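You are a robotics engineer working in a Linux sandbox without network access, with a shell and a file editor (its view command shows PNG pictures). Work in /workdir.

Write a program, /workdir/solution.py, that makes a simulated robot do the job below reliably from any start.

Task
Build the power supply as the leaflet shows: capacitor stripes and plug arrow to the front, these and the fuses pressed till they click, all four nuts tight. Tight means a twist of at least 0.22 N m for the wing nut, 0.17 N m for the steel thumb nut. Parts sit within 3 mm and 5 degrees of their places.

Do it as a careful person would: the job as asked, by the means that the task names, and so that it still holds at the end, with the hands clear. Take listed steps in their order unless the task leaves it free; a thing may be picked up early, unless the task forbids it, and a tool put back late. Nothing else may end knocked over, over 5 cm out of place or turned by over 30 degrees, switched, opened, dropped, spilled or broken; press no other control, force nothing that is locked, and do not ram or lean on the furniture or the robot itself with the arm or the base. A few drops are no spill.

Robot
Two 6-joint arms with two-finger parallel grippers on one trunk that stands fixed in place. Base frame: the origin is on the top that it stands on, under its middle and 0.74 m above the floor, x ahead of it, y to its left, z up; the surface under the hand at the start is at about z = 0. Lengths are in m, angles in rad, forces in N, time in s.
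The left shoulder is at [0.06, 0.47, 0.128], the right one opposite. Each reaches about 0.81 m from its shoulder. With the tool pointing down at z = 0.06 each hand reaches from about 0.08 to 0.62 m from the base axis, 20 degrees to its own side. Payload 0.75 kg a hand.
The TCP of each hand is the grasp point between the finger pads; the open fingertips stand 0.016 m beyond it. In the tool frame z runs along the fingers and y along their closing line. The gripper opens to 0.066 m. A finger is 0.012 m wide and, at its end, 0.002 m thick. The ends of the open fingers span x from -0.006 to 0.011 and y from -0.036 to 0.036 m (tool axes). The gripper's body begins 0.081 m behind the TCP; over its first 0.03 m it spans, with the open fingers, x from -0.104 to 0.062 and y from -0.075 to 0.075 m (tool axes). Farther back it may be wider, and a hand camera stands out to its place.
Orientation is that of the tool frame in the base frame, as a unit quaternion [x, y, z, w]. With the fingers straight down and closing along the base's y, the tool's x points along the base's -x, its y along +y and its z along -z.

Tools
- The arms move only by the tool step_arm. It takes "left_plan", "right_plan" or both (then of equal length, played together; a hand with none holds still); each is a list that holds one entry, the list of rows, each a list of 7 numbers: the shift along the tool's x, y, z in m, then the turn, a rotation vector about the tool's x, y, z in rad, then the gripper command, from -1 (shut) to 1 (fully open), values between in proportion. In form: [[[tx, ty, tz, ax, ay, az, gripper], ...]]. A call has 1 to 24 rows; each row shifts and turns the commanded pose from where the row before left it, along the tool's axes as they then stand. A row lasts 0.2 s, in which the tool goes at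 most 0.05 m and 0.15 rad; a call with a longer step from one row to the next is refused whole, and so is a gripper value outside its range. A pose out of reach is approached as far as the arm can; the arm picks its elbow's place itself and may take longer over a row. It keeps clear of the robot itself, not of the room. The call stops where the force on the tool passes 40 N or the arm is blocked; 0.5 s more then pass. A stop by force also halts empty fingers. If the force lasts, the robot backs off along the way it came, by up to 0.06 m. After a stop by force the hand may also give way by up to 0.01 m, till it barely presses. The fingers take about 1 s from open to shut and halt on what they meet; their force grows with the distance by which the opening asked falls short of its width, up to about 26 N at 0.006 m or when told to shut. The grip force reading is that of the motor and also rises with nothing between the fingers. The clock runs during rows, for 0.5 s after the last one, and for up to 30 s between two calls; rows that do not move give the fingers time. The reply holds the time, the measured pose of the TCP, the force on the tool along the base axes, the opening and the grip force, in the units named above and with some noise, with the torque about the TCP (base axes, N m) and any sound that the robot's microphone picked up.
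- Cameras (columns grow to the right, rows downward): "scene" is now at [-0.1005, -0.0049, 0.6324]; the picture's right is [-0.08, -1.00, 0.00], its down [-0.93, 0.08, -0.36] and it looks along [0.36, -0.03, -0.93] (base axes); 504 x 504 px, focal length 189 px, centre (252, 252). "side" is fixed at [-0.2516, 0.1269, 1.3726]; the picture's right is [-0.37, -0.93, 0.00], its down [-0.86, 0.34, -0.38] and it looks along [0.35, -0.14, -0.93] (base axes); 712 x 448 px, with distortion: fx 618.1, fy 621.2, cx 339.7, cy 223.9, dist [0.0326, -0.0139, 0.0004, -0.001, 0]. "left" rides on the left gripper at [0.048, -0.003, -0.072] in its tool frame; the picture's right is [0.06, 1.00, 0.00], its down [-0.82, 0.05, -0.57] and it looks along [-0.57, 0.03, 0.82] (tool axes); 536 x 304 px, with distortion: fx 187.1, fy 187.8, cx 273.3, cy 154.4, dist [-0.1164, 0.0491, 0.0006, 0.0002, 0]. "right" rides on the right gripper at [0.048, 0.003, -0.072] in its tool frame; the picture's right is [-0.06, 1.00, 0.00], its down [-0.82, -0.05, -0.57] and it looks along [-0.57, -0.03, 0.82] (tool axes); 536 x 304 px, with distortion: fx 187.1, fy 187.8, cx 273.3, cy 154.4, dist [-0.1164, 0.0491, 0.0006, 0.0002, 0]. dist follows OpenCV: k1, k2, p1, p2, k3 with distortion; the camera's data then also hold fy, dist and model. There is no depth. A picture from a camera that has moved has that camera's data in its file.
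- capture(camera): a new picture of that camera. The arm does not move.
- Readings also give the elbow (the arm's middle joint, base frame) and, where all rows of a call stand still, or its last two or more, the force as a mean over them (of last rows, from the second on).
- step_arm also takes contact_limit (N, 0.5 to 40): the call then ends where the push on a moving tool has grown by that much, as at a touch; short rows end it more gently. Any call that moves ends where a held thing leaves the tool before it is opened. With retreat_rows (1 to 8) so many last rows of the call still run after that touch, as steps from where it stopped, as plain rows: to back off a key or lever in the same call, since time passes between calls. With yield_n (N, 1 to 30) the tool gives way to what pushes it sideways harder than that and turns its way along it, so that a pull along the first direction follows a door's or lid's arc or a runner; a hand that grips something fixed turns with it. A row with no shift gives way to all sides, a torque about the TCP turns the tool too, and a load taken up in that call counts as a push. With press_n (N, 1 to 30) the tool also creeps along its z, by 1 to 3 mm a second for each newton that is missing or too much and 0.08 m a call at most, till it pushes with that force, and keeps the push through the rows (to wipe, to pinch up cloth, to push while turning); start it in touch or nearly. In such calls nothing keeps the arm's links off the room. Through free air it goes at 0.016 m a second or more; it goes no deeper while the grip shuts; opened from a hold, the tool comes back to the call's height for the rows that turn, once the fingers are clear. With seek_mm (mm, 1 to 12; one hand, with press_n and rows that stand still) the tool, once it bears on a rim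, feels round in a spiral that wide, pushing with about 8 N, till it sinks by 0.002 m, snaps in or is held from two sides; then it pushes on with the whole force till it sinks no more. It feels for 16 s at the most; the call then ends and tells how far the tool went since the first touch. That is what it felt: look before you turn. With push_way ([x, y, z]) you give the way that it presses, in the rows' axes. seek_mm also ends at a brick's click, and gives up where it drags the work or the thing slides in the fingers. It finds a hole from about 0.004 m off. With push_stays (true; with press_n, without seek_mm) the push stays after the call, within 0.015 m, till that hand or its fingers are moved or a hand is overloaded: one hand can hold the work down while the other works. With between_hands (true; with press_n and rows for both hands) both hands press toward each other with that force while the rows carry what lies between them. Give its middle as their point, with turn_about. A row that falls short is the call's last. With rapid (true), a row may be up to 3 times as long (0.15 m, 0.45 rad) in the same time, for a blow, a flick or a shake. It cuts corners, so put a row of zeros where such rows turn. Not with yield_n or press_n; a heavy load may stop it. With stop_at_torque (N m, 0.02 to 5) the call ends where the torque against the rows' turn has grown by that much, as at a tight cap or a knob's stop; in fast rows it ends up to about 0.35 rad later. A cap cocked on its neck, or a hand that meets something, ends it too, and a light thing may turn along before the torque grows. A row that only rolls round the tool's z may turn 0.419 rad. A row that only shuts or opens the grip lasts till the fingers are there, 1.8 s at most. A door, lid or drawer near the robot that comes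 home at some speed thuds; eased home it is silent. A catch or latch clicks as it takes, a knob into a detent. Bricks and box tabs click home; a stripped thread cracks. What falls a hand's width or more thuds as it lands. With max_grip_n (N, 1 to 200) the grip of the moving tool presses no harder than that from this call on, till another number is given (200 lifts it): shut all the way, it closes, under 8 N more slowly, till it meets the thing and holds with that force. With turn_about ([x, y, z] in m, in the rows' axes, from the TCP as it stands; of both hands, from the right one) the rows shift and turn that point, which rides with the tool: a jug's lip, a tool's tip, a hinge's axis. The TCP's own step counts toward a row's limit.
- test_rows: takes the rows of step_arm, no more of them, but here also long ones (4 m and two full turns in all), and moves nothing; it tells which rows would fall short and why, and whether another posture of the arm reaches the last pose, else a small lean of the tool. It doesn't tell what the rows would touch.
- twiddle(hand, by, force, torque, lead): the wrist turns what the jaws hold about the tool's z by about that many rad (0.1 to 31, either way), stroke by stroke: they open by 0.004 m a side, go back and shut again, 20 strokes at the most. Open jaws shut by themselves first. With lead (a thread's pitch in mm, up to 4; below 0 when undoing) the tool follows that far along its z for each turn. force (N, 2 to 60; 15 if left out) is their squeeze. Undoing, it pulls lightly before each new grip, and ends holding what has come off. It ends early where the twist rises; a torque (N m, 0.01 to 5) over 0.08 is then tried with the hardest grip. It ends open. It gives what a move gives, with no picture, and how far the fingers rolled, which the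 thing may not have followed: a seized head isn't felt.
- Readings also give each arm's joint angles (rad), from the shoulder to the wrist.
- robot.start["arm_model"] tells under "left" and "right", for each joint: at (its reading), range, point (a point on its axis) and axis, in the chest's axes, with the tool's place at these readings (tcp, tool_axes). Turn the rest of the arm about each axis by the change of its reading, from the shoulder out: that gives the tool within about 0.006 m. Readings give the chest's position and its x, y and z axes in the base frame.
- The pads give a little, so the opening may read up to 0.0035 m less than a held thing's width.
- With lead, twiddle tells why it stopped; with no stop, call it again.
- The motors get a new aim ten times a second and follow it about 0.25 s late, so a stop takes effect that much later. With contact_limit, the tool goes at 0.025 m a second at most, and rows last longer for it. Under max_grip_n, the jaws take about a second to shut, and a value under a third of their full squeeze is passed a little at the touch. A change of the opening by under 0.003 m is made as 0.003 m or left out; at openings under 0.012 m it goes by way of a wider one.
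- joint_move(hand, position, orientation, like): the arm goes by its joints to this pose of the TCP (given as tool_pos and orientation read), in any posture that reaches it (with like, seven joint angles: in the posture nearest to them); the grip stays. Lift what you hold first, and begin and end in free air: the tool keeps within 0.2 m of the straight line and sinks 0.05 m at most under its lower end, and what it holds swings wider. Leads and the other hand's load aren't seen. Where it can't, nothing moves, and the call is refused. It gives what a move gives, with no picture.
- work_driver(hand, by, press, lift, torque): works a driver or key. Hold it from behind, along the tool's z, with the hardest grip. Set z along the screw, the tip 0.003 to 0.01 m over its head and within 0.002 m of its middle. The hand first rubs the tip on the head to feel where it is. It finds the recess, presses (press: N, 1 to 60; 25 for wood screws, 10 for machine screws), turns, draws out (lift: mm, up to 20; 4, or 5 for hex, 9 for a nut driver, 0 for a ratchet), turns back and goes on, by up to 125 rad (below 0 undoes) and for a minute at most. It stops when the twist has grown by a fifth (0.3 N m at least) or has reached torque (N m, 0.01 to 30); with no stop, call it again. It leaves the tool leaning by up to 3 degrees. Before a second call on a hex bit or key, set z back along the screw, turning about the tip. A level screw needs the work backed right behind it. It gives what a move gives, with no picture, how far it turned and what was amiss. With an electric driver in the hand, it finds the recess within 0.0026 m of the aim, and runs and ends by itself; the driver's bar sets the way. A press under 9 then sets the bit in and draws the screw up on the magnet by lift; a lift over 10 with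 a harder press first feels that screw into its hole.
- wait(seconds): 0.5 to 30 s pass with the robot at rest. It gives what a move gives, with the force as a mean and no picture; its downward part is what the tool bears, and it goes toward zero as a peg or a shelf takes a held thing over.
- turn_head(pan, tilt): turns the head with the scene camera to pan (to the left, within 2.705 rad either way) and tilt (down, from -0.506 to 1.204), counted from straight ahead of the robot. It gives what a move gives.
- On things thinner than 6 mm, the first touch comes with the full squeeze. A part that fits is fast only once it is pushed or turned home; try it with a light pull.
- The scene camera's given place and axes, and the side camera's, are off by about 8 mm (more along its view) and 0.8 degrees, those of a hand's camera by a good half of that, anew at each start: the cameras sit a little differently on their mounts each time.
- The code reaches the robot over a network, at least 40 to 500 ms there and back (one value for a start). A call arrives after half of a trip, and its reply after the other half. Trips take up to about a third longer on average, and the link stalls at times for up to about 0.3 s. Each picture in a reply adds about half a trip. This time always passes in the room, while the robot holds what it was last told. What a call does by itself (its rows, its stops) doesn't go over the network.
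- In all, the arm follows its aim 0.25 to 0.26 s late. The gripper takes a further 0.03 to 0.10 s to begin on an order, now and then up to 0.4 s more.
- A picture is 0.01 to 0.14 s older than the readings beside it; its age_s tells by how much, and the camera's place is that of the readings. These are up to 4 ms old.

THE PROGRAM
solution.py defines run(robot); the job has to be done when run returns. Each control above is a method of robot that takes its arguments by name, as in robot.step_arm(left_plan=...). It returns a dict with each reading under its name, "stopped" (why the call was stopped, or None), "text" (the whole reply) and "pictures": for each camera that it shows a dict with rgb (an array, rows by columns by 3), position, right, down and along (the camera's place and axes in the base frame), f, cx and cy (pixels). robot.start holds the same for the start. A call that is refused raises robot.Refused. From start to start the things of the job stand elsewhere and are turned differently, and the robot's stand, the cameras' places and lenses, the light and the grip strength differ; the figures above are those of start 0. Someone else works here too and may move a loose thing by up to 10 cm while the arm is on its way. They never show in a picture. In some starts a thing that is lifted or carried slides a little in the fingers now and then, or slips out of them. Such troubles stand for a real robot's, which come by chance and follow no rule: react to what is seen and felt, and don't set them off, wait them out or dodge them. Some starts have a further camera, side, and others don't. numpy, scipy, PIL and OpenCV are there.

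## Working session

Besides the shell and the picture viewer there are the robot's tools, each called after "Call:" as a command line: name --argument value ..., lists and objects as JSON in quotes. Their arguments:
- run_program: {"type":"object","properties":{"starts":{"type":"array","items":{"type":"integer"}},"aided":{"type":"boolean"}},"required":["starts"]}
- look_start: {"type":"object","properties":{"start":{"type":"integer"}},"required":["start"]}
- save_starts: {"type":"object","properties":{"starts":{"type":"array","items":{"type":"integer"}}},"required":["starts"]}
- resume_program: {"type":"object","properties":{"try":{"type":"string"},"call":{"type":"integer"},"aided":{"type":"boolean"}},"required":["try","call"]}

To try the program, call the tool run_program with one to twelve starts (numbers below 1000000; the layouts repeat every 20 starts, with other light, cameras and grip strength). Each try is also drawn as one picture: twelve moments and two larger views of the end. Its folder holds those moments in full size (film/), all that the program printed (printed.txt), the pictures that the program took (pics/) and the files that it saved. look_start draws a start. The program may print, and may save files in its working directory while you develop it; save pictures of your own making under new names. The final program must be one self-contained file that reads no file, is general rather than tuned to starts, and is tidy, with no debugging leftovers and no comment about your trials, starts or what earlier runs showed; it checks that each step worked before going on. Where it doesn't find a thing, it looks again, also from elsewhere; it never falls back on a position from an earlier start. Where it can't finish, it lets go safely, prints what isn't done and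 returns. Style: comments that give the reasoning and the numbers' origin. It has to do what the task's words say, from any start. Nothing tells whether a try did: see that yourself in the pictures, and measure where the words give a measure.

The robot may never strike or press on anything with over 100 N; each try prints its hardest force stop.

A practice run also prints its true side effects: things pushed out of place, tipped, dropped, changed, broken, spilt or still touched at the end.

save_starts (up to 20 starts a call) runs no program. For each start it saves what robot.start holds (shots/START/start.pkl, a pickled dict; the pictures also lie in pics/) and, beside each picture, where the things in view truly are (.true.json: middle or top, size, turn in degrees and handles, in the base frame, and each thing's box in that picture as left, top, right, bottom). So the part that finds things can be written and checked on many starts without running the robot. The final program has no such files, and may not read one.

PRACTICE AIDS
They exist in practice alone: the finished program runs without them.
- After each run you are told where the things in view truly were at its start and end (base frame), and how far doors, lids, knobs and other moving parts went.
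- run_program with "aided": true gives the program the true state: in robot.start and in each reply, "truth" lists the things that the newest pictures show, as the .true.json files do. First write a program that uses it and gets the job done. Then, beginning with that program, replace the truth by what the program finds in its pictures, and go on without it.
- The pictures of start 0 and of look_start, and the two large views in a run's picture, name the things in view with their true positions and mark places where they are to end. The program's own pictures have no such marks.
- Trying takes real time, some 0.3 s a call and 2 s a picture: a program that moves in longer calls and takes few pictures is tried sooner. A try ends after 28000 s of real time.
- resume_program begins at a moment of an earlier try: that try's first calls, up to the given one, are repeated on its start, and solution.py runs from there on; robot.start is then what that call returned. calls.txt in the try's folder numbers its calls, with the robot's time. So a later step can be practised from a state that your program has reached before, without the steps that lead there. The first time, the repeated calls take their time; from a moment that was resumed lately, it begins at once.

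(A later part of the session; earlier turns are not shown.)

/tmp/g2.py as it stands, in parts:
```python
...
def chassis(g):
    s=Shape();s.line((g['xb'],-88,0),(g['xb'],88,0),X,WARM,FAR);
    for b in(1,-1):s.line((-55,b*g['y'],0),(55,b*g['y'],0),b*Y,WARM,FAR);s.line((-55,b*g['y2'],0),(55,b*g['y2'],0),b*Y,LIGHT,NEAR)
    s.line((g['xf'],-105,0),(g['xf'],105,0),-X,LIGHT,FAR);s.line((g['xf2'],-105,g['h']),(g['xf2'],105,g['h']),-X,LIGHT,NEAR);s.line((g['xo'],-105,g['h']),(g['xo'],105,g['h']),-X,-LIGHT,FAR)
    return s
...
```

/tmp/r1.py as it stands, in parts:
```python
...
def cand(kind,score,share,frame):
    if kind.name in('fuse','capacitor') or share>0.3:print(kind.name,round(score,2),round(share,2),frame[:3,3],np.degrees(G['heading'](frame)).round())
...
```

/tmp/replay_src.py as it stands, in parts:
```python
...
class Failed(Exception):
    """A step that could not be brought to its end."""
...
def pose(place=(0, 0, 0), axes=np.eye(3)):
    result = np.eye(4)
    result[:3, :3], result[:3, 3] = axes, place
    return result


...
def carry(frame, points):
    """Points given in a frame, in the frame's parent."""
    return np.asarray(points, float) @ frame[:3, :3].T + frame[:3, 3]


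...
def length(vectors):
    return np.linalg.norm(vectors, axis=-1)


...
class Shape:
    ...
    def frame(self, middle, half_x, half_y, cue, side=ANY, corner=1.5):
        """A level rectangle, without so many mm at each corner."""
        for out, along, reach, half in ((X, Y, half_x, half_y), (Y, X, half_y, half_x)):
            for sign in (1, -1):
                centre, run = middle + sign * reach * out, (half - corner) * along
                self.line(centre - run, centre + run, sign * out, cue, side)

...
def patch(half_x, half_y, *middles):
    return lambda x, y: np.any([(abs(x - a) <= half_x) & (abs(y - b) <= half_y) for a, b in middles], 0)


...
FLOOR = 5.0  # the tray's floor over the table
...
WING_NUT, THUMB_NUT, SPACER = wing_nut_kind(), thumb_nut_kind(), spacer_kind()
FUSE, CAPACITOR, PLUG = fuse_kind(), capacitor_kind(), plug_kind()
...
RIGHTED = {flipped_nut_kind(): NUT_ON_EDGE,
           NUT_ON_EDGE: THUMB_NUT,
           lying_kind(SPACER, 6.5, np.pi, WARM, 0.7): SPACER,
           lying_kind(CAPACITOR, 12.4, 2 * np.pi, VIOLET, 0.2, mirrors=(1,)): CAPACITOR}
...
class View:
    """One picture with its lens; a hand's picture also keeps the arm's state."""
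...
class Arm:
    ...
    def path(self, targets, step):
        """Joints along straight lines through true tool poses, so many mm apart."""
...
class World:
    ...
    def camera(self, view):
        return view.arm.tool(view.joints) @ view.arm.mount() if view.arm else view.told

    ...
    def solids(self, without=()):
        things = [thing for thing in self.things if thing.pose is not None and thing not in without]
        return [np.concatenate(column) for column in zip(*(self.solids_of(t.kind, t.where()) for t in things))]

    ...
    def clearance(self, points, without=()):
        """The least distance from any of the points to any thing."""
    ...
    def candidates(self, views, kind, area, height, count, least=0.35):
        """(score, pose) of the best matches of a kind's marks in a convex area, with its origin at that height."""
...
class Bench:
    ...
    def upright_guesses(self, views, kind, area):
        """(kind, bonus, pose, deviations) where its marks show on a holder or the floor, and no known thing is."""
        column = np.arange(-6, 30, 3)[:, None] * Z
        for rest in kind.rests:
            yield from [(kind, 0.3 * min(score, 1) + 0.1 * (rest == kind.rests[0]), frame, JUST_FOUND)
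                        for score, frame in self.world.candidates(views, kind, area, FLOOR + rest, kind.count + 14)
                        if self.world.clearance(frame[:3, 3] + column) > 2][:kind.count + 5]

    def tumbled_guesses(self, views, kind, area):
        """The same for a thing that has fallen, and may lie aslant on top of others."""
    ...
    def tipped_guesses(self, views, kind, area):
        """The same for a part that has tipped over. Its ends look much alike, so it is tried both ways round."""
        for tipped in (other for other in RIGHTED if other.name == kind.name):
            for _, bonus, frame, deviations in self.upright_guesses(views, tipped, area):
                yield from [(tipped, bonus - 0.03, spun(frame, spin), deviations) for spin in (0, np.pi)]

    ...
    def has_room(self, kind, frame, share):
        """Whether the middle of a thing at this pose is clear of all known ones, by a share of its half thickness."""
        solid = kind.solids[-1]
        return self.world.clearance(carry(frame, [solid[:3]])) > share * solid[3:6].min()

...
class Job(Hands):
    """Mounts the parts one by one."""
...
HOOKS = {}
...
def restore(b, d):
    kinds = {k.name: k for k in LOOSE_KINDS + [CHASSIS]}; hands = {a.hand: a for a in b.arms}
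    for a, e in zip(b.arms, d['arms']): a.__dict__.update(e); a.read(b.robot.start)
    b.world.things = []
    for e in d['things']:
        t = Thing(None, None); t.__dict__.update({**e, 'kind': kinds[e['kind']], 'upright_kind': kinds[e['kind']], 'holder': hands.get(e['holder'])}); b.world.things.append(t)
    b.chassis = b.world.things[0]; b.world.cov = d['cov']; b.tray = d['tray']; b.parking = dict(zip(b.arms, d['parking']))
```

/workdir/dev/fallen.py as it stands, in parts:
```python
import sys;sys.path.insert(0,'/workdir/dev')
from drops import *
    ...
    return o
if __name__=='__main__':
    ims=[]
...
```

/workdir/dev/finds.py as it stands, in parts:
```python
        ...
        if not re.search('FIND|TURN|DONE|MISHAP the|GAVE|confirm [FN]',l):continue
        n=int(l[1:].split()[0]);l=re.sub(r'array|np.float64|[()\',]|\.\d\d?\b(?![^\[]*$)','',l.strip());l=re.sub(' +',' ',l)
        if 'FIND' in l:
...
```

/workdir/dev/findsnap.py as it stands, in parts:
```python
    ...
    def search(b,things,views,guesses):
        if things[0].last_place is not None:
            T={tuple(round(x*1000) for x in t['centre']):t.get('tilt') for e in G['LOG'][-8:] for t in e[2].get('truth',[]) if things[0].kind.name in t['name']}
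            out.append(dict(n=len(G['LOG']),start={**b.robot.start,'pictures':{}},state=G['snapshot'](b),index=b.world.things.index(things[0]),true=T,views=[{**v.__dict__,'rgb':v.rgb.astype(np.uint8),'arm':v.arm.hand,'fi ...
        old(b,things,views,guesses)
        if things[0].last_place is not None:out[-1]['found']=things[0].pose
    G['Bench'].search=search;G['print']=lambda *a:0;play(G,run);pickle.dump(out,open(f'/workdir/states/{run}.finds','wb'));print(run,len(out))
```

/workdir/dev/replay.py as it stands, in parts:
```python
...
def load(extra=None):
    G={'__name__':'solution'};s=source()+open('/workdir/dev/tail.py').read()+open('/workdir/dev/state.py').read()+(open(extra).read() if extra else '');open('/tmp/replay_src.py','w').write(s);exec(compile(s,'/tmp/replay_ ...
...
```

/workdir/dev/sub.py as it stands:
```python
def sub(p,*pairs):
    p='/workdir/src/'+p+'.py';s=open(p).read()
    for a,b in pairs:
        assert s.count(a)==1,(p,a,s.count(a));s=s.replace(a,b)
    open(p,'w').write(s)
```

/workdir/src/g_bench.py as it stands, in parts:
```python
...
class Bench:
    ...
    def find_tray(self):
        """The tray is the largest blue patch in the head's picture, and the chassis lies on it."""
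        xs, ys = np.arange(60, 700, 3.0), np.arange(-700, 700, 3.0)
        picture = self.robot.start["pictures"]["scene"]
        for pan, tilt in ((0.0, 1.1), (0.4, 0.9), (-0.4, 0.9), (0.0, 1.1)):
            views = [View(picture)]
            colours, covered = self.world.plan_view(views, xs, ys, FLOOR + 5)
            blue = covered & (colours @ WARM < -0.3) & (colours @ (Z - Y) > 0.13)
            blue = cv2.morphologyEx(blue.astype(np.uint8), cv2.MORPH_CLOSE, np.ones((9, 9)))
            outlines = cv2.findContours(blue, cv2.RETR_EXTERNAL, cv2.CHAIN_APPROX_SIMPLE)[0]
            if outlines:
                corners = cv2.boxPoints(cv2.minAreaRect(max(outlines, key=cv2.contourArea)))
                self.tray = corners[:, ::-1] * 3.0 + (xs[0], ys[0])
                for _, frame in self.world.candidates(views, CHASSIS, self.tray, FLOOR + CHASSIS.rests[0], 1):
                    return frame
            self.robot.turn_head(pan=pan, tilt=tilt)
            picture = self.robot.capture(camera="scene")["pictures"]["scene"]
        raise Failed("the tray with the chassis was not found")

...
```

```bash
cd /workdir && export OMP_NUM_THREADS=1 OPENBLAS_NUM_THREADS=1 && cat > dev/refind.py <<'E'
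"""the present search on the stored searches (states/*.finds); prints those that differ from the truth"""
import sys;sys.path.insert(0,'/workdir/dev')
from fallen import *
import copy,glob
sq=np.array([[1, 1], [1, -1], [-1, -1], [-1, 1]])
def load_find(D):
    class R:start=D['start']
    b=Job(R);restore(b,copy.deepcopy(D['state']));V=[]
    for d in D['views']:
        v=View.__new__(View);v.__dict__.update(d);v.rgb=v.rgb.astype(np.float32);v.arm=b.arms[d['arm']=='right'];V.append(v)
    return b,b.world.things[D['index']],V
def get(run,n):return next(D for D in pickle.load(open(f'/workdir/states/{run}.finds','rb')) if D['n']==n)
if __name__=='__main__':
  for f in sys.argv[1:]:
    last=None
    for D in pickle.load(open(f'/workdir/states/{f}.finds','rb')):
        b,t,V=load_find(D);first=last is None or length(last-t.last_place)>0;last=t.last_place
        spot=t.last_place if first else np.mean([b.world.camera(v)[:3,3] for v in V],0)+(35,0,0)
        w=V,t.kind,spot[:2]+120*sq;cand=[];HOOKS['candidate']=lambda *a:cand.append(a)
        b.search([t],V,[*b.upright_guesses(*w),*(b.tumbled_guesses(*w) if t.kind is not CAPACITOR else []),*b.tipped_guesses(*w)])
        shift=b.chassis.pose[:3,3]-(265.8,-15.3,14)
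        if t.pose is None:r='none'
        else:
            c=carry(t.pose,t.kind.top/2*Z)-shift;m=[(k,x) for k,x in D['true'].items() if length(c-k)<9];tilt=0 if t.kind not in RIGHTED else 90 if t.kind.period else 180
            r='ok' if m and (abs(m[0][1]-tilt)<60 or t.kind is SPACER and m[0][1]==180) else f'WRONG {c.round()} {tilt} '+str([(round(a[1],2),round(a[2],2)) for a in cand if a[3] is t.pose])
        if r!='ok' and (first or r!='none') or r=='ok' and D['found'] is None:print(f,D['n'],t.kind.name,r.replace('np.float64',''),{k:x for k,x in D['true'].items() if x},flush=True)
E
python3 - <<'E'
import sys;sys.path.insert(0,'dev')
from sub import sub
sub('c_kinds',
('''    around = [patch(half, 1.5, (0, sign * (radius + 3))) for sign in (1, -1)]
    around += [patch(1.5, radius, (sign * (half + 3), 0)) for sign in (1, -1)]
''','''    sides, ends = patch(half, 1, (0, radius + 2), (0, -radius - 2)), patch(1, radius, (half + 3, 0), (-half - 3, 0))
'''),('for region in around]','for region in (sides, ends)]'))
sub('g_bench',
('''                 for entry in self.world.candidates(views, kind, area, FLOOR + height, 6, 0.15)
                 if self.has_room(kind, entry[1], 0.1)]
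''','''                 for entry in self.world.candidates(views, kind, area, FLOOR + height, 6, 0.15)
                 if self.room(kind, entry[1]) > 0.7]
'''),
('''            if share > least and frame[2, 3] > FLOOR - 2 and self.has_room(kind, frame, 0.5):
''','''            apart = frame[2, 3] > FLOOR - 2 and self.room(kind, frame) > 0.85 * kind.solids[-1, 3:6].min() - 0.6
            if share > least and apart:
'''),
('''    def has_room(self, kind, frame, share):
        """Whether the middle of a thing at this pose is clear of all known ones, by a share of its half thickness."""
        solid = kind.solids[-1]
        return self.world.clearance(carry(frame, [solid[:3]])) > share * solid[3:6].min()
''','''    def room(self, kind, frame):
        """How far the middle of a thing at this pose is from all known ones."""
        return self.world.clearance(carry(frame, kind.solids[-1:, :3]))
'''),
('''                raise Failed("the hands' cameras did not make out the chassis")
''','''                raise Failed("the hands' cameras did not make out the chassis")
        self.tray = carry(self.chassis.pose, extent)[:, :2]
'''))
sub('c_kinds',('''0.85 * radius, 0.6 * radius, 1.4 * radius)''','''0.7 * radius, 0.3 * radius, 1.7 * radius)'''))
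sub('h_hands',('tuple(spot), True) - 10','tuple(spot), True) - 15'))
E
(python3 dev/refind.py 028_start{5,6,7} 027_start{1,2} > /tmp/a.txt 2>&1 &) ; python3 dev/refind.py 028_start{8,9,10} 027_start{3,4}; sleep 25; cat /tmp/a.txt
```

```text
028_start8 219 thumb nut none {(218, -173, 16): 90}
028_start8 379 capacitor none {}
028_start9 92 thumb nut none {(224, -182, 16): 90}
028_start9 100 thumb nut WRONG [ 149. -136.   16.] 90 [((0.27), (0.5))] {(224, -182, 16): 90}
028_start10 71 thumb nut none {(200, -142, 16): 90}
028_start10 130 thumb nut none {}
028_start10 162 thumb nut none {(229, -209, 15): 41, (212, -137, 15): 47}
028_start10 307 spacer ok {(243, -134, 11): 90, (253, -76, 20): 90}
028_start10 315 spacer ok {(243, -134, 11): 90, (253, -76, 20): 90}
028_start10 323 spacer WRONG [ 146. -227.   12.] 90 [((0.26), (0.5))] {(243, -134, 11): 90, (253, -76, 20): 90}
028_start10 352 spacer WRONG [208. 121.  11.] 90 [(0.37, (0.53))] {(243, -134, 11): 90, (253, -76, 20): 90}
028_start10 377 spacer ok {(243, -134, 11): 90, (253, -76, 20): 90}
028_start10 385 spacer WRONG [ 146. -227.   12.] 90 [((0.29), (0.64))] {(243, -134, 11): 90, (253, -76, 20): 90}
027_start3 536 capacitor WRONG [ 335. -232.   25.] 0 [((0.39), (0.79))] {}
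027_start3 567 capacitor none {}
027_start3 575 capacitor WRONG [ 329. -197.   25.] 0 [((0.4), (0.79))] {}
027_start4 551 capacitor ok {(303, -155, 18): 90}
027_start4 594 capacitor none {(322, -163, 17): 90}
028_start5 120 thumb nut none {(201, -211, 16): 90}
028_start5 320 thumb nut none {(186, -187, 16): 90}
028_start6 368 capacitor WRONG [ 365. -249.   17.] 90 [(0.37, (0.49))] {(287, -156, 17): 90}
028_start7 69 thumb nut none {(198, -146, 16): 90}
028_start7 263 spacer ok {(235, -190, 11): 90}
028_start7 283 spacer WRONG [ 146. -222.   12.] 90 [((0.28), (0.46))] {(235, -190, 11): 90}
028_start7 291 spacer ok {(235, -190, 11): 90}
028_start7 321 spacer none {(235, -190, 11): 90}
028_start7 341 spacer none {(235, -190, 11): 90}
028_start7 361 spacer none {(235, -190, 11): 90}
028_start7 377 spacer WRONG [226. 217.  11.] 90 [(0.37, (0.59))] {(235, -190, 11): 90}
028_start7 389 spacer none {(235, -190, 11): 90}
028_start7 405 spacer WRONG [225. 215.  11.] 90 [(0.37, (0.47))] {(235, -190, 11): 90}
028_start7 414 spacer ok {(235, -190, 11): 90}
027_start1 410 capacitor WRONG [ 292. -234.   17.] 90 [(0.37, (0.72))] {}
027_start1 425 capacitor WRONG [ 291. -233.   17.] 90 [(0.37, (0.71))] {}
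027_start1 453 capacitor none {}
027_start1 484 capacitor WRONG [ 323. -234.   25.] 0 [((0.4), (0.75))] {}
027_start2 300 spacer ok {(223, -182, 11): 90}
027_start2 388 capacitor WRONG [ 340. -224.   25.] 0 [((0.38), (0.85))] {}
027_start2 466 capacitor none {(281, -150, 18): 90}
027_start2 495 capacitor none {(323, -220, 17): 90}
```

```bash
cd /workdir && ls && ls src dev keep && wc src/*.py
```

```text
dev
keep
pics
runs
shots
solution.py
src
start0
states
dev:
ba.py
base0.py
build.py
calls.py
crops.py
drops.py
exp_drop.py
exp_drop2.py
exp_drop3.py
exp_probe.py
exp_pull.py
exp_shape.py
exp_test.py
exp_tip.py
fallen.py
find0.py
find1.py
find2.py
finds.py
findsnap.py
fits.py
geofit.py
joints.py
kin0.py
lead.py
mock.py
mont.py
off.py
ortho.py
pulls.py
pure.py
refind.py
replay.py
shape.py
showlead.py
slides.py
snap.py
speed.py
stalls.py
starts.py
state.py
sub.py
surv.py
tail.py
tight.py
tight2.py
tumb.py
tumb2.py

keep:
solution_023.py
src_015
src_017
src_018
src_019
src_020
src_021
src_023
src_024
src_anyattitude

src:
a_base.py
b_shape.py
c_kinds.py
d_view.py
e_arm.py
f_world.py
g_bench.py
h_hands.py
i_job.py
z_run.py
   84   330  2386 src/a_base.py
   75   523  3822 src/b_shape.py
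  252  1817 11575 src/c_kinds.py
   88   648  5106 src/d_view.py
  261  1723 13856 src/e_arm.py
  302  2091 17047 src/f_world.py
  161  1190  9739 src/g_bench.py
  390  2594 20501 src/h_hands.py
  319  1793 15358 src/i_job.py
   17    55   589 src/z_run.py
 1949 12764 99979 total
```

```bash
cd /workdir && cat src/a_base.py src/b_shape.py src/c_kinds.py
```

```text
"""Builds the power supply in the leaflet's order.

The arms' readings are off by some mm and degrees, while the holes leave about half a mm of play.
So the hands' cameras measure everything: a model of each part's edges is fitted to the pictures,
and one filter learns from these fits both where the parts are and what the arms' errors are. What
error is left is taken care of by touch: short steps down, and a fresh try where a part stalls.

Every step is checked: a grip by the fingers' opening and a picture, a fit by the depth reached,
a push fit by its click, and a nut by the twist that the wrist bears.
"""
import cv2
import numpy as np
from scipy.spatial.transform import Rotation

# ---------------------------------------------------------------------------------------------
# Poses. Lengths are in mm throughout; only the calls to the robot are in m.
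# ---------------------------------------------------------------------------------------------
X, Y, Z = np.eye(3)
DOWN = np.diag([-1.0, 1.0, -1.0])  # fingers straight down, closing along the base's y


class Failed(Exception):
    """A step that could not be brought to its end."""


def turn(vector):
    return cv2.Rodrigues(np.asarray(vector, float))[0]


def turn_of(matrix):
    return Rotation.from_matrix(matrix).as_rotvec()


def pose(place=(0, 0, 0), axes=np.eye(3)):
    result = np.eye(4)
    result[:3, :3], result[:3, 3] = axes, place
    return result


def inverse(frame):
    return pose(-frame[:3, 3] @ frame[:3, :3], frame[:3, :3].T)


def carry(frame, points):
    """Points given in a frame, in the frame's parent."""
    return np.asarray(points, float) @ frame[:3, :3].T + frame[:3, 3]


def nudged(frame, step):
    """The frame shifted and turned by six numbers along its own axes."""
    return frame @ pose(step[:3], turn(step[3:]))


def raised(frame, height):
    return pose(height * Z) @ frame


def backed(tool, distance):
    return tool @ pose(-distance * Z)


def spun(frame, angle):
    return frame @ pose(axes=turn(Z * angle))


def heading(frame):
    return np.arctan2(frame[1, 0], frame[0, 0])


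def wrapped(angle, period=2 * np.pi):
    return (angle + period / 2) % period - period / 2


def length(vectors):
    return np.linalg.norm(vectors, axis=-1)


def unit(vectors):
    return vectors / (length(vectors)[..., None] + 1e-12)


def dot(a, b):
    return (a * b).sum(-1)


# ---------------------------------------------------------------------------------------------
# What the parts look like.
# ---------------------------------------------------------------------------------------------
# A cue weighs log red, green and blue, so that it does not depend on the exposure. It falls
# from the inner side of an edge to the outer one.
LIGHT = np.array([0.34, 0.33, 0.33])
WARM = np.array([1.0, 0.0, -1.0])  # anything against the blue tray
RED = np.array([1.0, -1.0, 0.0])
GREEN = np.array([-0.3, 1.0, -0.7])
YELLOW = np.array([-0.2, 1.0, -0.8])
VIOLET = np.array([0.8, -2.0, 1.2])
ANY, FAR, NEAR = 0, -1, 1  # an edge counts always, or only on the side away from / toward the camera


class Shape:
    """A kind of thing in its own frame (z up): edges to measure it by, solids that hide and block."""

    def __init__(self):
        self.edges = np.zeros((0, 15))  # point, tangent, outward, cue, rod radius, side, curve number
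        self.solids = np.zeros((0, 7))  # middle, half sizes, 1 for an upright cylinder / 0 for a box
        self.curves = 0

    def _curve(self, points, tangent, outward, cue, radius, side):
        rows = np.zeros((len(points), 15))
        rows[:, :3], rows[:, 3:6], rows[:, 6:9] = points, tangent, outward
        rows[:, 9:] = *cue, radius, side, self.curves
        self.edges = np.vstack([self.edges, rows])
        self.curves += 1

    def line(self, a, b, outward, cue, side=ANY, radius=0.0):
        span = np.subtract(b, a, dtype=float)
        points = np.linspace(a, b, int(3 + length(span) / 4))
        self._curve(points, unit(span), outward, cue, radius, side)

    def rod(self, a, b, radius, cue):
        """The two outlines of a cylinder, which move round it with the view."""
        self.line(a, b, 0, cue, radius=radius)
        self.line(b, a, 0, cue, radius=radius)

    def ring(self, middle, radius, cue, side=ANY):
        angle = np.linspace(0, 2 * np.pi, int(14 + 1.5 * radius), endpoint=False)
        outward = np.c_[np.cos(angle), np.sin(angle), 0 * angle]
        self._curve(middle + radius * outward, np.cross(Z, outward), outward, cue, 0, side)

    def arc(self, middle, radius, outward, cue, side=ANY):
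        """The top third of a circle about x or, with a radius below 0, its bottom third."""
        angle = np.linspace(-1, 1, 7)
        spokes = np.c_[0 * angle, np.sin(angle), np.cos(angle)]
        self._curve(middle + radius * spokes, np.cross(X, spokes), outward, cue, 0, side)

    def frame(self, middle, half_x, half_y, cue, side=ANY, corner=1.5):
        """A level rectangle, without so many mm at each corner."""
        for out, along, reach, half in ((X, Y, half_x, half_y), (Y, X, half_y, half_x)):
            for sign in (1, -1):
                centre, run = middle + sign * reach * out, (half - corner) * along
                self.line(centre - run, centre + run, sign * out, cue, side)

    def box(self, x, y, half_x, half_y, low, high, is_round=0):
        row = x, y, (low + high) / 2, half_x, half_y, (high - low) / 2, is_round
        self.solids = np.vstack([self.solids, row])

    def drum(self, x, y, radius, low, high):
        self.box(x, y, radius, radius, low, high, 1)

    def seen_from(self, eye):
        """The edge points, their outward directions and which of them count from this eye."""
        point, tangent, outward = self.edges[:, :3], self.edges[:, 3:6], self.edges[:, 6:9]
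        radius, side = self.edges[:, 12:13], self.edges[:, 13]
        across = np.cross(tangent, eye - point)
        outward = np.where(radius > 0, unit(across), outward)
        grazing = np.sqrt(np.maximum(1 - (radius / (length(across)[..., None] + 1e-9)) ** 2, 0.1))
        point = point + outward * radius / grazing
        return point, outward, side * dot(eye - point, outward) >= 0


class Kind(Shape):
    """A shape with what is needed to find it and to take it.

    count    how many the leaflet lists
    rests    heights of its origin over the tray's floor: on its holder, if it has one, and off it
    radius   of a circle round it, seen from above
    period   the turn about z after which it looks the same (0 if it is round)
    width    what the fingers span; they close along its y, on the last of its solids
    tips     the height in its frame down to which the fingertips go
    face     the height of the face that it is searched by
    marks    (cue, region, other region, contrast): the cue is that much higher in the first region
    """

    def __init__(self, name, count, rests, radius, period, width, tips, face, marks):
        super().__init__()
        self.name, self.count, self.rests, self.radius, self.period = name, count, rests, radius, period
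        self.width, self.tips, self.face, self.marks = width, tips, face, marks

    @property
    def top(self):
        return (self.solids[:, 2] + self.solids[:, 5]).max()


def band(inner, outer):
    return lambda x, y: (np.hypot(x, y) >= inner) & (np.hypot(x, y) <= outer)


def patch(half_x, half_y, *middles):
    return lambda x, y: np.any([(abs(x - a) <= half_x) & (abs(y - b) <= half_y) for a, b in middles], 0)


# All dimensions below are the kit's own, measured by fitting these edges to close pictures. The
# contrasts are typical ones; a search accepts about half of them.
FLOOR = 5.0  # the tray's floor over the table
BOLTS = [(-37, 72), (37, 72)]  # on the chassis, whose origin is the middle of its plate's top
BOLT_TOP = 40.7
BOARD_PLACE = np.array([0.0, -39.0, 14.0])
CORNERS = [(-53, 53), (53, -53), (53, 53), (-53, -53)]  # the board's holes; the first two get the nuts
STUD_TOPS = [24.0, 24.0, 20.5, 20.5]
BOARD_TOP = 1.8  # on the board, whose origin is the middle of its underside
FUSE_CLIPS = [(-27, 22), (-27, -22)]
CAPACITOR_RINGS = [(30, 22), (30, -22)]
PLUG_SOCKET = (-48, -14)


def chassis_kind():
    sides, middle = patch(60, 6, (0, 126), (0, -126)), patch(60, 8, (0, 98), (0, -98))
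    kind = Kind("chassis", 1, [9], 140, np.pi, 0, 0, 0, [
        (WARM, middle, sides, 0.7),
        (WARM, patch(6, 90, (64, 0)), patch(5, 90, (90, 0)), 0.7),
        (LIGHT, patch(60, 100, (0, 0)), sides, 0.5)])
    kind.line((76.6, -88, 0), (76.6, 88, 0), X, WARM, FAR)
    kind.line((-76.6, -105, 0), (-76.6, 105, 0), -X, LIGHT, FAR)
    kind.line((-76.5, -105, 20.4), (-76.5, 105, 20.4), -X, LIGHT, NEAR)  # the front panel's top
    for sign in (1, -1):
        kind.line((-55, sign * 111.6, 0), (55, sign * 111.6, 0), sign * Y, WARM, FAR)
        kind.line((-55, sign * 112, 0), (55, sign * 112, 0), sign * Y, LIGHT, NEAR)
    posts = [(x, y, BOLT_TOP, 2.75) for x, y in BOLTS]
    posts += [(x, y + BOARD_PLACE[1], top, 2.35) for (x, y), top in zip(CORNERS, STUD_TOPS)]
    for x, y, top, radius in posts:
        kind.rod((x, y, 2), (x, y, top - 4), radius, -LIGHT)
        kind.drum(x, y, radius, 0, top)
    kind.box(0, 0, 76.6, 111.6, -9, 0)
    kind.box(-78, 0, 1.5, 112, -9, 20.4)
    kind.box(-94, -25, 15, 65, -9, 10)  # the display and the controls
    return kind


def board_kind():
    kind = Kind("board", 1, [10, 0], 87, 2 * np.pi, 48, 13, BOARD_TOP, [
        (GREEN, patch(4, 45, (55, 0), (-55, 0)), patch(2, 45, (66, 0), (-66, 0)), 0.5),
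        (GREEN, patch(45, 4, (0, 55), (0, -55)), patch(45, 2, (0, 66), (0, -66)), 0.5),
        (LIGHT, patch(18, 36, (-38, 0)), patch(18, 36, (30, 0)), 0.4)])
    kind.frame(1.9 * Z, 60.8, 60.8, GREEN, FAR, 4)
    kind.frame(1.0 * Z, 60.8, 60.8, GREEN, NEAR, 4)
    for x, y in CORNERS:
        kind.ring(np.array([x, y, 1.6]), 3.1, -GREEN)
    socket = np.array([*PLUG_SOCKET, 8.8])
    kind.frame(socket, 8.8, 14.8, LIGHT)
    kind.frame(socket, 6.4, 12.4, -LIGHT)
    kind.box(*PLUG_SOCKET, 8.8, 14.8, 0, 8.8)
    for x, y in CAPACITOR_RINGS:
        kind.ring(np.array([x, y, 6.3]), 15.2, -GREEN, FAR)
        kind.drum(x, y, 15.2, 0, 6.3)
    for x, y in FUSE_CLIPS:
        for end in (y - 12.5, y + 12.5):
            kind.box(x, end, 6.5, 3, 0, 9.6)
            for sign in (1, -1):
                kind.line((x + sign * 6.5, end - 2, 9.6), (x + sign * 6.5, end + 2, 9.6), sign * X, -GREEN, FAR)
    kind.box(0, 0, 60.8, 60.8, 1, BOARD_TOP)
    kind.box(0, 0, 7, 24, 0, 32)  # the heat sink, by which it is carried
    return kind


def washer_kind(name, radius, cue, contrast):
    outside = band(radius + 2, radius + 6)
    kind = Kind(name, 2, [9, 0], radius, 0, 2 * radius, -4, 3, [
        (cue, band(radius - 6, radius - 2), outside, contrast),
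        (cue, band(6, 11), outside, contrast)])
    kind.ring(2.9 * Z, radius, cue, FAR)
    kind.ring(2.0 * Z, radius, cue, NEAR)
    kind.ring(2.9 * Z, 3.5, -cue, NEAR)
    kind.drum(0, 0, radius - 0.5, 0, 2.9)
    return kind


def transformer_kind():
    kind = Kind("transformer", 2, [0], 29, 0, 58, 7, 27, [
        (RED, band(16, 24), band(5, 11), 0.7),
        (RED, band(16, 24), band(36, 42), 1.0)])
    kind.ring(27.1 * Z, 3.66, -LIGHT)
    kind.ring(27.1 * Z, 12.9, -WARM)
    kind.ring(25.7 * Z, 27.6, WARM, FAR)
    kind.ring(20.1 * Z, 29.1, RED, NEAR)  # copper over the yellow band
    kind.drum(0, 0, 29, 0, 20)
    kind.drum(0, 0, 25, 0, 25.7)
    return kind


def wing_nut_kind():
    """Its wings lie along its x. It is taken by the hub: fingers that slide off the wings' ends undo it."""
    tray = patch(8, 3, (0, 12), (0, -12))
    kind = Kind("wing nut", 2, [0], 17, np.pi, 13.6, 3, 9, [
        (LIGHT, band(3.8, 6), band(0, 2.2), 1.0),
        (WARM, band(3.8, 6), tray, 0.6),
        (WARM, patch(4, 1.5, (12, 0), (-12, 0)), tray, 0.35)])
    kind.ring(8.9 * Z, 3.03, -LIGHT)
    kind.ring(8.9 * Z, 6.8, WARM, FAR)
    for end in (1, -1):
        for sign in (1, -1):
            kind.line((end * 8, sign * 1.45, 10.5), (end * 11, sign * 1.45, 15.5), sign * Y, WARM)
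            kind.line((end * 12, sign * 1.45, 16.7), (end * 15, sign * 1.45, 16.7), sign * Y, WARM)
        kind.box(end * 14.3, 0, 2.7, 1.45, 9, 16.7)
        kind.box(end * 9, 0, 2.7, 1.45, 3, 10)
    kind.drum(0, 0, 6.8, 0, 8.9)
    return kind


def spacer_kind():
    kind = Kind("spacer", 4, [0], 6.5, 0, 13, 2.5, 14, [
        (LIGHT, band(3.5, 5.7), band(0, 2), 1.0),
        (LIGHT, band(3.5, 5.7), band(8, 11), 0.6)])
    kind.ring(14 * Z, 2.8, -LIGHT)
    kind.ring(14 * Z, 6.55, WARM, FAR)
    kind.ring(0.2 * Z, 6.55, WARM, NEAR)
    kind.drum(0, 0, 6.5, 0, 14)
    return kind


def thumb_nut_kind():
    kind = Kind("thumb nut", 2, [0], 12, 0, 24, 3, 14, [
        (LIGHT, band(4, 10), band(0, 1.8), 1.0),
        (WARM, band(8, 10.5), band(14, 18), 0.6)])
    kind.ring(14 * Z, 2.52, -LIGHT)
    kind.ring(14 * Z, 11.6, WARM)
    kind.drum(0, 0, 11.6, 0, 14)
    return kind


def fuse_kind():
    glass, beside = patch(8, 2, (0, 0)), patch(7, 1.5, (0, 6), (0, -6))
    kind = Kind("fuse", 2, [11, 3], 16, np.pi, 6, -4.5, 1, [
        (LIGHT, glass, beside, 0.45),
        (WARM, glass, beside, 0.5),
        (GREEN, glass, beside, 0.16),  # unlike its pink cradle
        (LIGHT, patch(2, 2, (13, 0), (-13, 0)), patch(2, 2, (20, 0), (-20, 0)), 0.5)])
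    kind.rod((-15, 0, 0), (15, 0, 0), 2.8, LIGHT)
    for sign in (1, -1):
        for end, side in ((15.9, FAR), (16.5, NEAR)):  # the near end shows its face, and so looks longer
            kind.line((sign * end, -1.2, 2.8), (sign * end, 1.2, 2.8), sign * X, LIGHT, side)
    kind.box(0, 0, 15.9, 2, -3, 2)
    return kind


def capacitor_kind():
    """Its stripe is on its -x side, so it is the right way round when it lies along the board's axes."""
    kind = Kind("capacitor", 2, [0], 12.5, 2 * np.pi, 25, 24, 40, [
        (LIGHT, band(0, 8.5), band(10.5, 12.2), 0.7),
        (WARM, band(0, 8.5), band(10.5, 12.2), 0.6),
        (LIGHT, patch(1, 2.5, (-11, 0)), band(10.5, 12.2), 0.6)])
    kind.ring(40 * Z, 9.65, LIGHT)
    kind.ring(39.5 * Z, 12.3, -LIGHT, FAR)
    kind.rod((0, 0, 9), (0, 0, 37), 12.3, -LIGHT)
    for sign in (1, -1):
        kind.line((-11.2, sign * 5.45, 9), (-11.2, sign * 5.45, 35), sign * Y, WARM)
    kind.drum(0, 0, 12.3, 0, 39.5)
    return kind


def plug_kind():
    """Its arrow points along its -x."""
    body = patch(4, 2, (0, 8.5), (0, -8.5))
    kind = Kind("plug", 1, [0], 13.5, 2 * np.pi, 24, 10, 22, [
        (RED, body, band(19, 23), 1.0),
        (RED, body, patch(2, 1.5, (1, 0)), 0.6),
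        (RED, patch(1, 1, (-3, 3.2), (-3, -3.2)), patch(1, 1, (2.7, 3), (2.7, -3)), 0.45)])
    kind.frame(22 * Z, 5.7, 11.75, RED, FAR)
    kind.frame(0.4 * Z, 5.7, 11.75, RED, NEAR)
    arrow = np.array([[-4.5, 0, 22], [3.85, -5, 22], [3.85, 5, 22]])
    for a, b in zip(arrow, np.roll(arrow, -1, 0)):
        kind.line(a + 0.15 * (b - a), b - 0.15 * (b - a), unit(np.cross(b - a, Z)), -RED)
    kind.box(0, 0, 5.7, 11.75, 0, 22)
    return kind


def flipped_nut_kind():
    kind = Kind("thumb nut", 1, [0], 12, 0, 24, 2.5, 11, THUMB_NUT.marks)
    kind.ring(14 * Z, 2.52, -LIGHT)
    kind.ring(9.7 * Z, 11.6, WARM)
    kind.drum(0, 0, 5.5, 9.7, 14)
    kind.drum(0, 0, 11.6, 0, 9.7)
    return kind


def lying_kind(upright, radius, period, cue, contrast, mirrors=(), hub=0.0):
    """A round part on its side, with its top toward +x. Ends of bare metal mirror the tray, and so don't show."""
    half, axis = upright.face / 2, radius * Z
    body = patch(half - hub / 2 - 1, radius - 2, (hub / 2, 0))
    sides, ends = patch(half, 1, (0, radius + 2), (0, -radius - 2)), patch(1, radius, (half + 3, 0), (-half - 3, 0))
    kind = Kind(upright.name, 1, [0], np.hypot(half, radius), period, upright.width, radius - 4.5, radius,
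                [(cue, body, region, contrast) for region in (sides, ends)])
    for end, x in ((1, half), (-1, hub - half)):
        kind.arc(axis + x * X, radius, end * X, cue, ANY if end in mirrors else FAR)
        if end not in mirrors:
            kind.arc(axis + x * X, -radius, end * X, cue, NEAR)
    if hub:
        kind.arc(axis - half * X, 5.5, -X, cue)
    kind.rod(axis + (hub - half + 1) * X, axis + (half - 1) * X, radius, cue)
    kind.box(hub / 2, 0, half - hub / 2, 0.2 * radius, 0, 2 * radius)
    kind.box(hub / 2, 0, half - hub / 2, 0.7 * radius, 0.3 * radius, 1.7 * radius)
    return kind


CHASSIS, BOARD, TRANSFORMER = chassis_kind(), board_kind(), transformer_kind()
PAD, DISC = washer_kind("pad", 26, RED, 1.2), washer_kind("clamp disc", 23, YELLOW, 0.9)
WING_NUT, THUMB_NUT, SPACER = wing_nut_kind(), thumb_nut_kind(), spacer_kind()
FUSE, CAPACITOR, PLUG = fuse_kind(), capacitor_kind(), plug_kind()
# Only these parts tip over when they fall. Each way to lie leads to another by a quarter turn back about y.
NUT_ON_EDGE = lying_kind(THUMB_NUT, 11.4, 2 * np.pi, WARM, 0.7, mirrors=(1, -1), hub=4.3)
RIGHTED = {flipped_nut_kind(): NUT_ON_EDGE,
           NUT_ON_EDGE: THUMB_NUT,
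           lying_kind(SPACER, 6.5, np.pi, WARM, 0.7): SPACER,
           lying_kind(CAPACITOR, 12.4, 2 * np.pi, VIOLET, 0.2, mirrors=(1,)): CAPACITOR}
# The most telling kinds are searched first, and their places are then ruled out for the others.
LOOSE_KINDS = [BOARD, TRANSFORMER, PAD, DISC, PLUG, THUMB_NUT, CAPACITOR, WING_NUT, SPACER, FUSE]

# A finger as its hand's camera sees it, in the tool's frame with y counted from its inner face.
FINGER_OUTLINE = np.array([[-34, 9, -66], [-19.7, 5.3, -30.7], [-1.8, 0.4, 17.1], [6.6, 1.5, 18.2],
                           [14.3, 17.8, -18], [20.5, 25, -36], [22, 90, -36], [-34, 90, -66]])
TIP = 16.0  # the fingertips stand so far beyond the TCP
```

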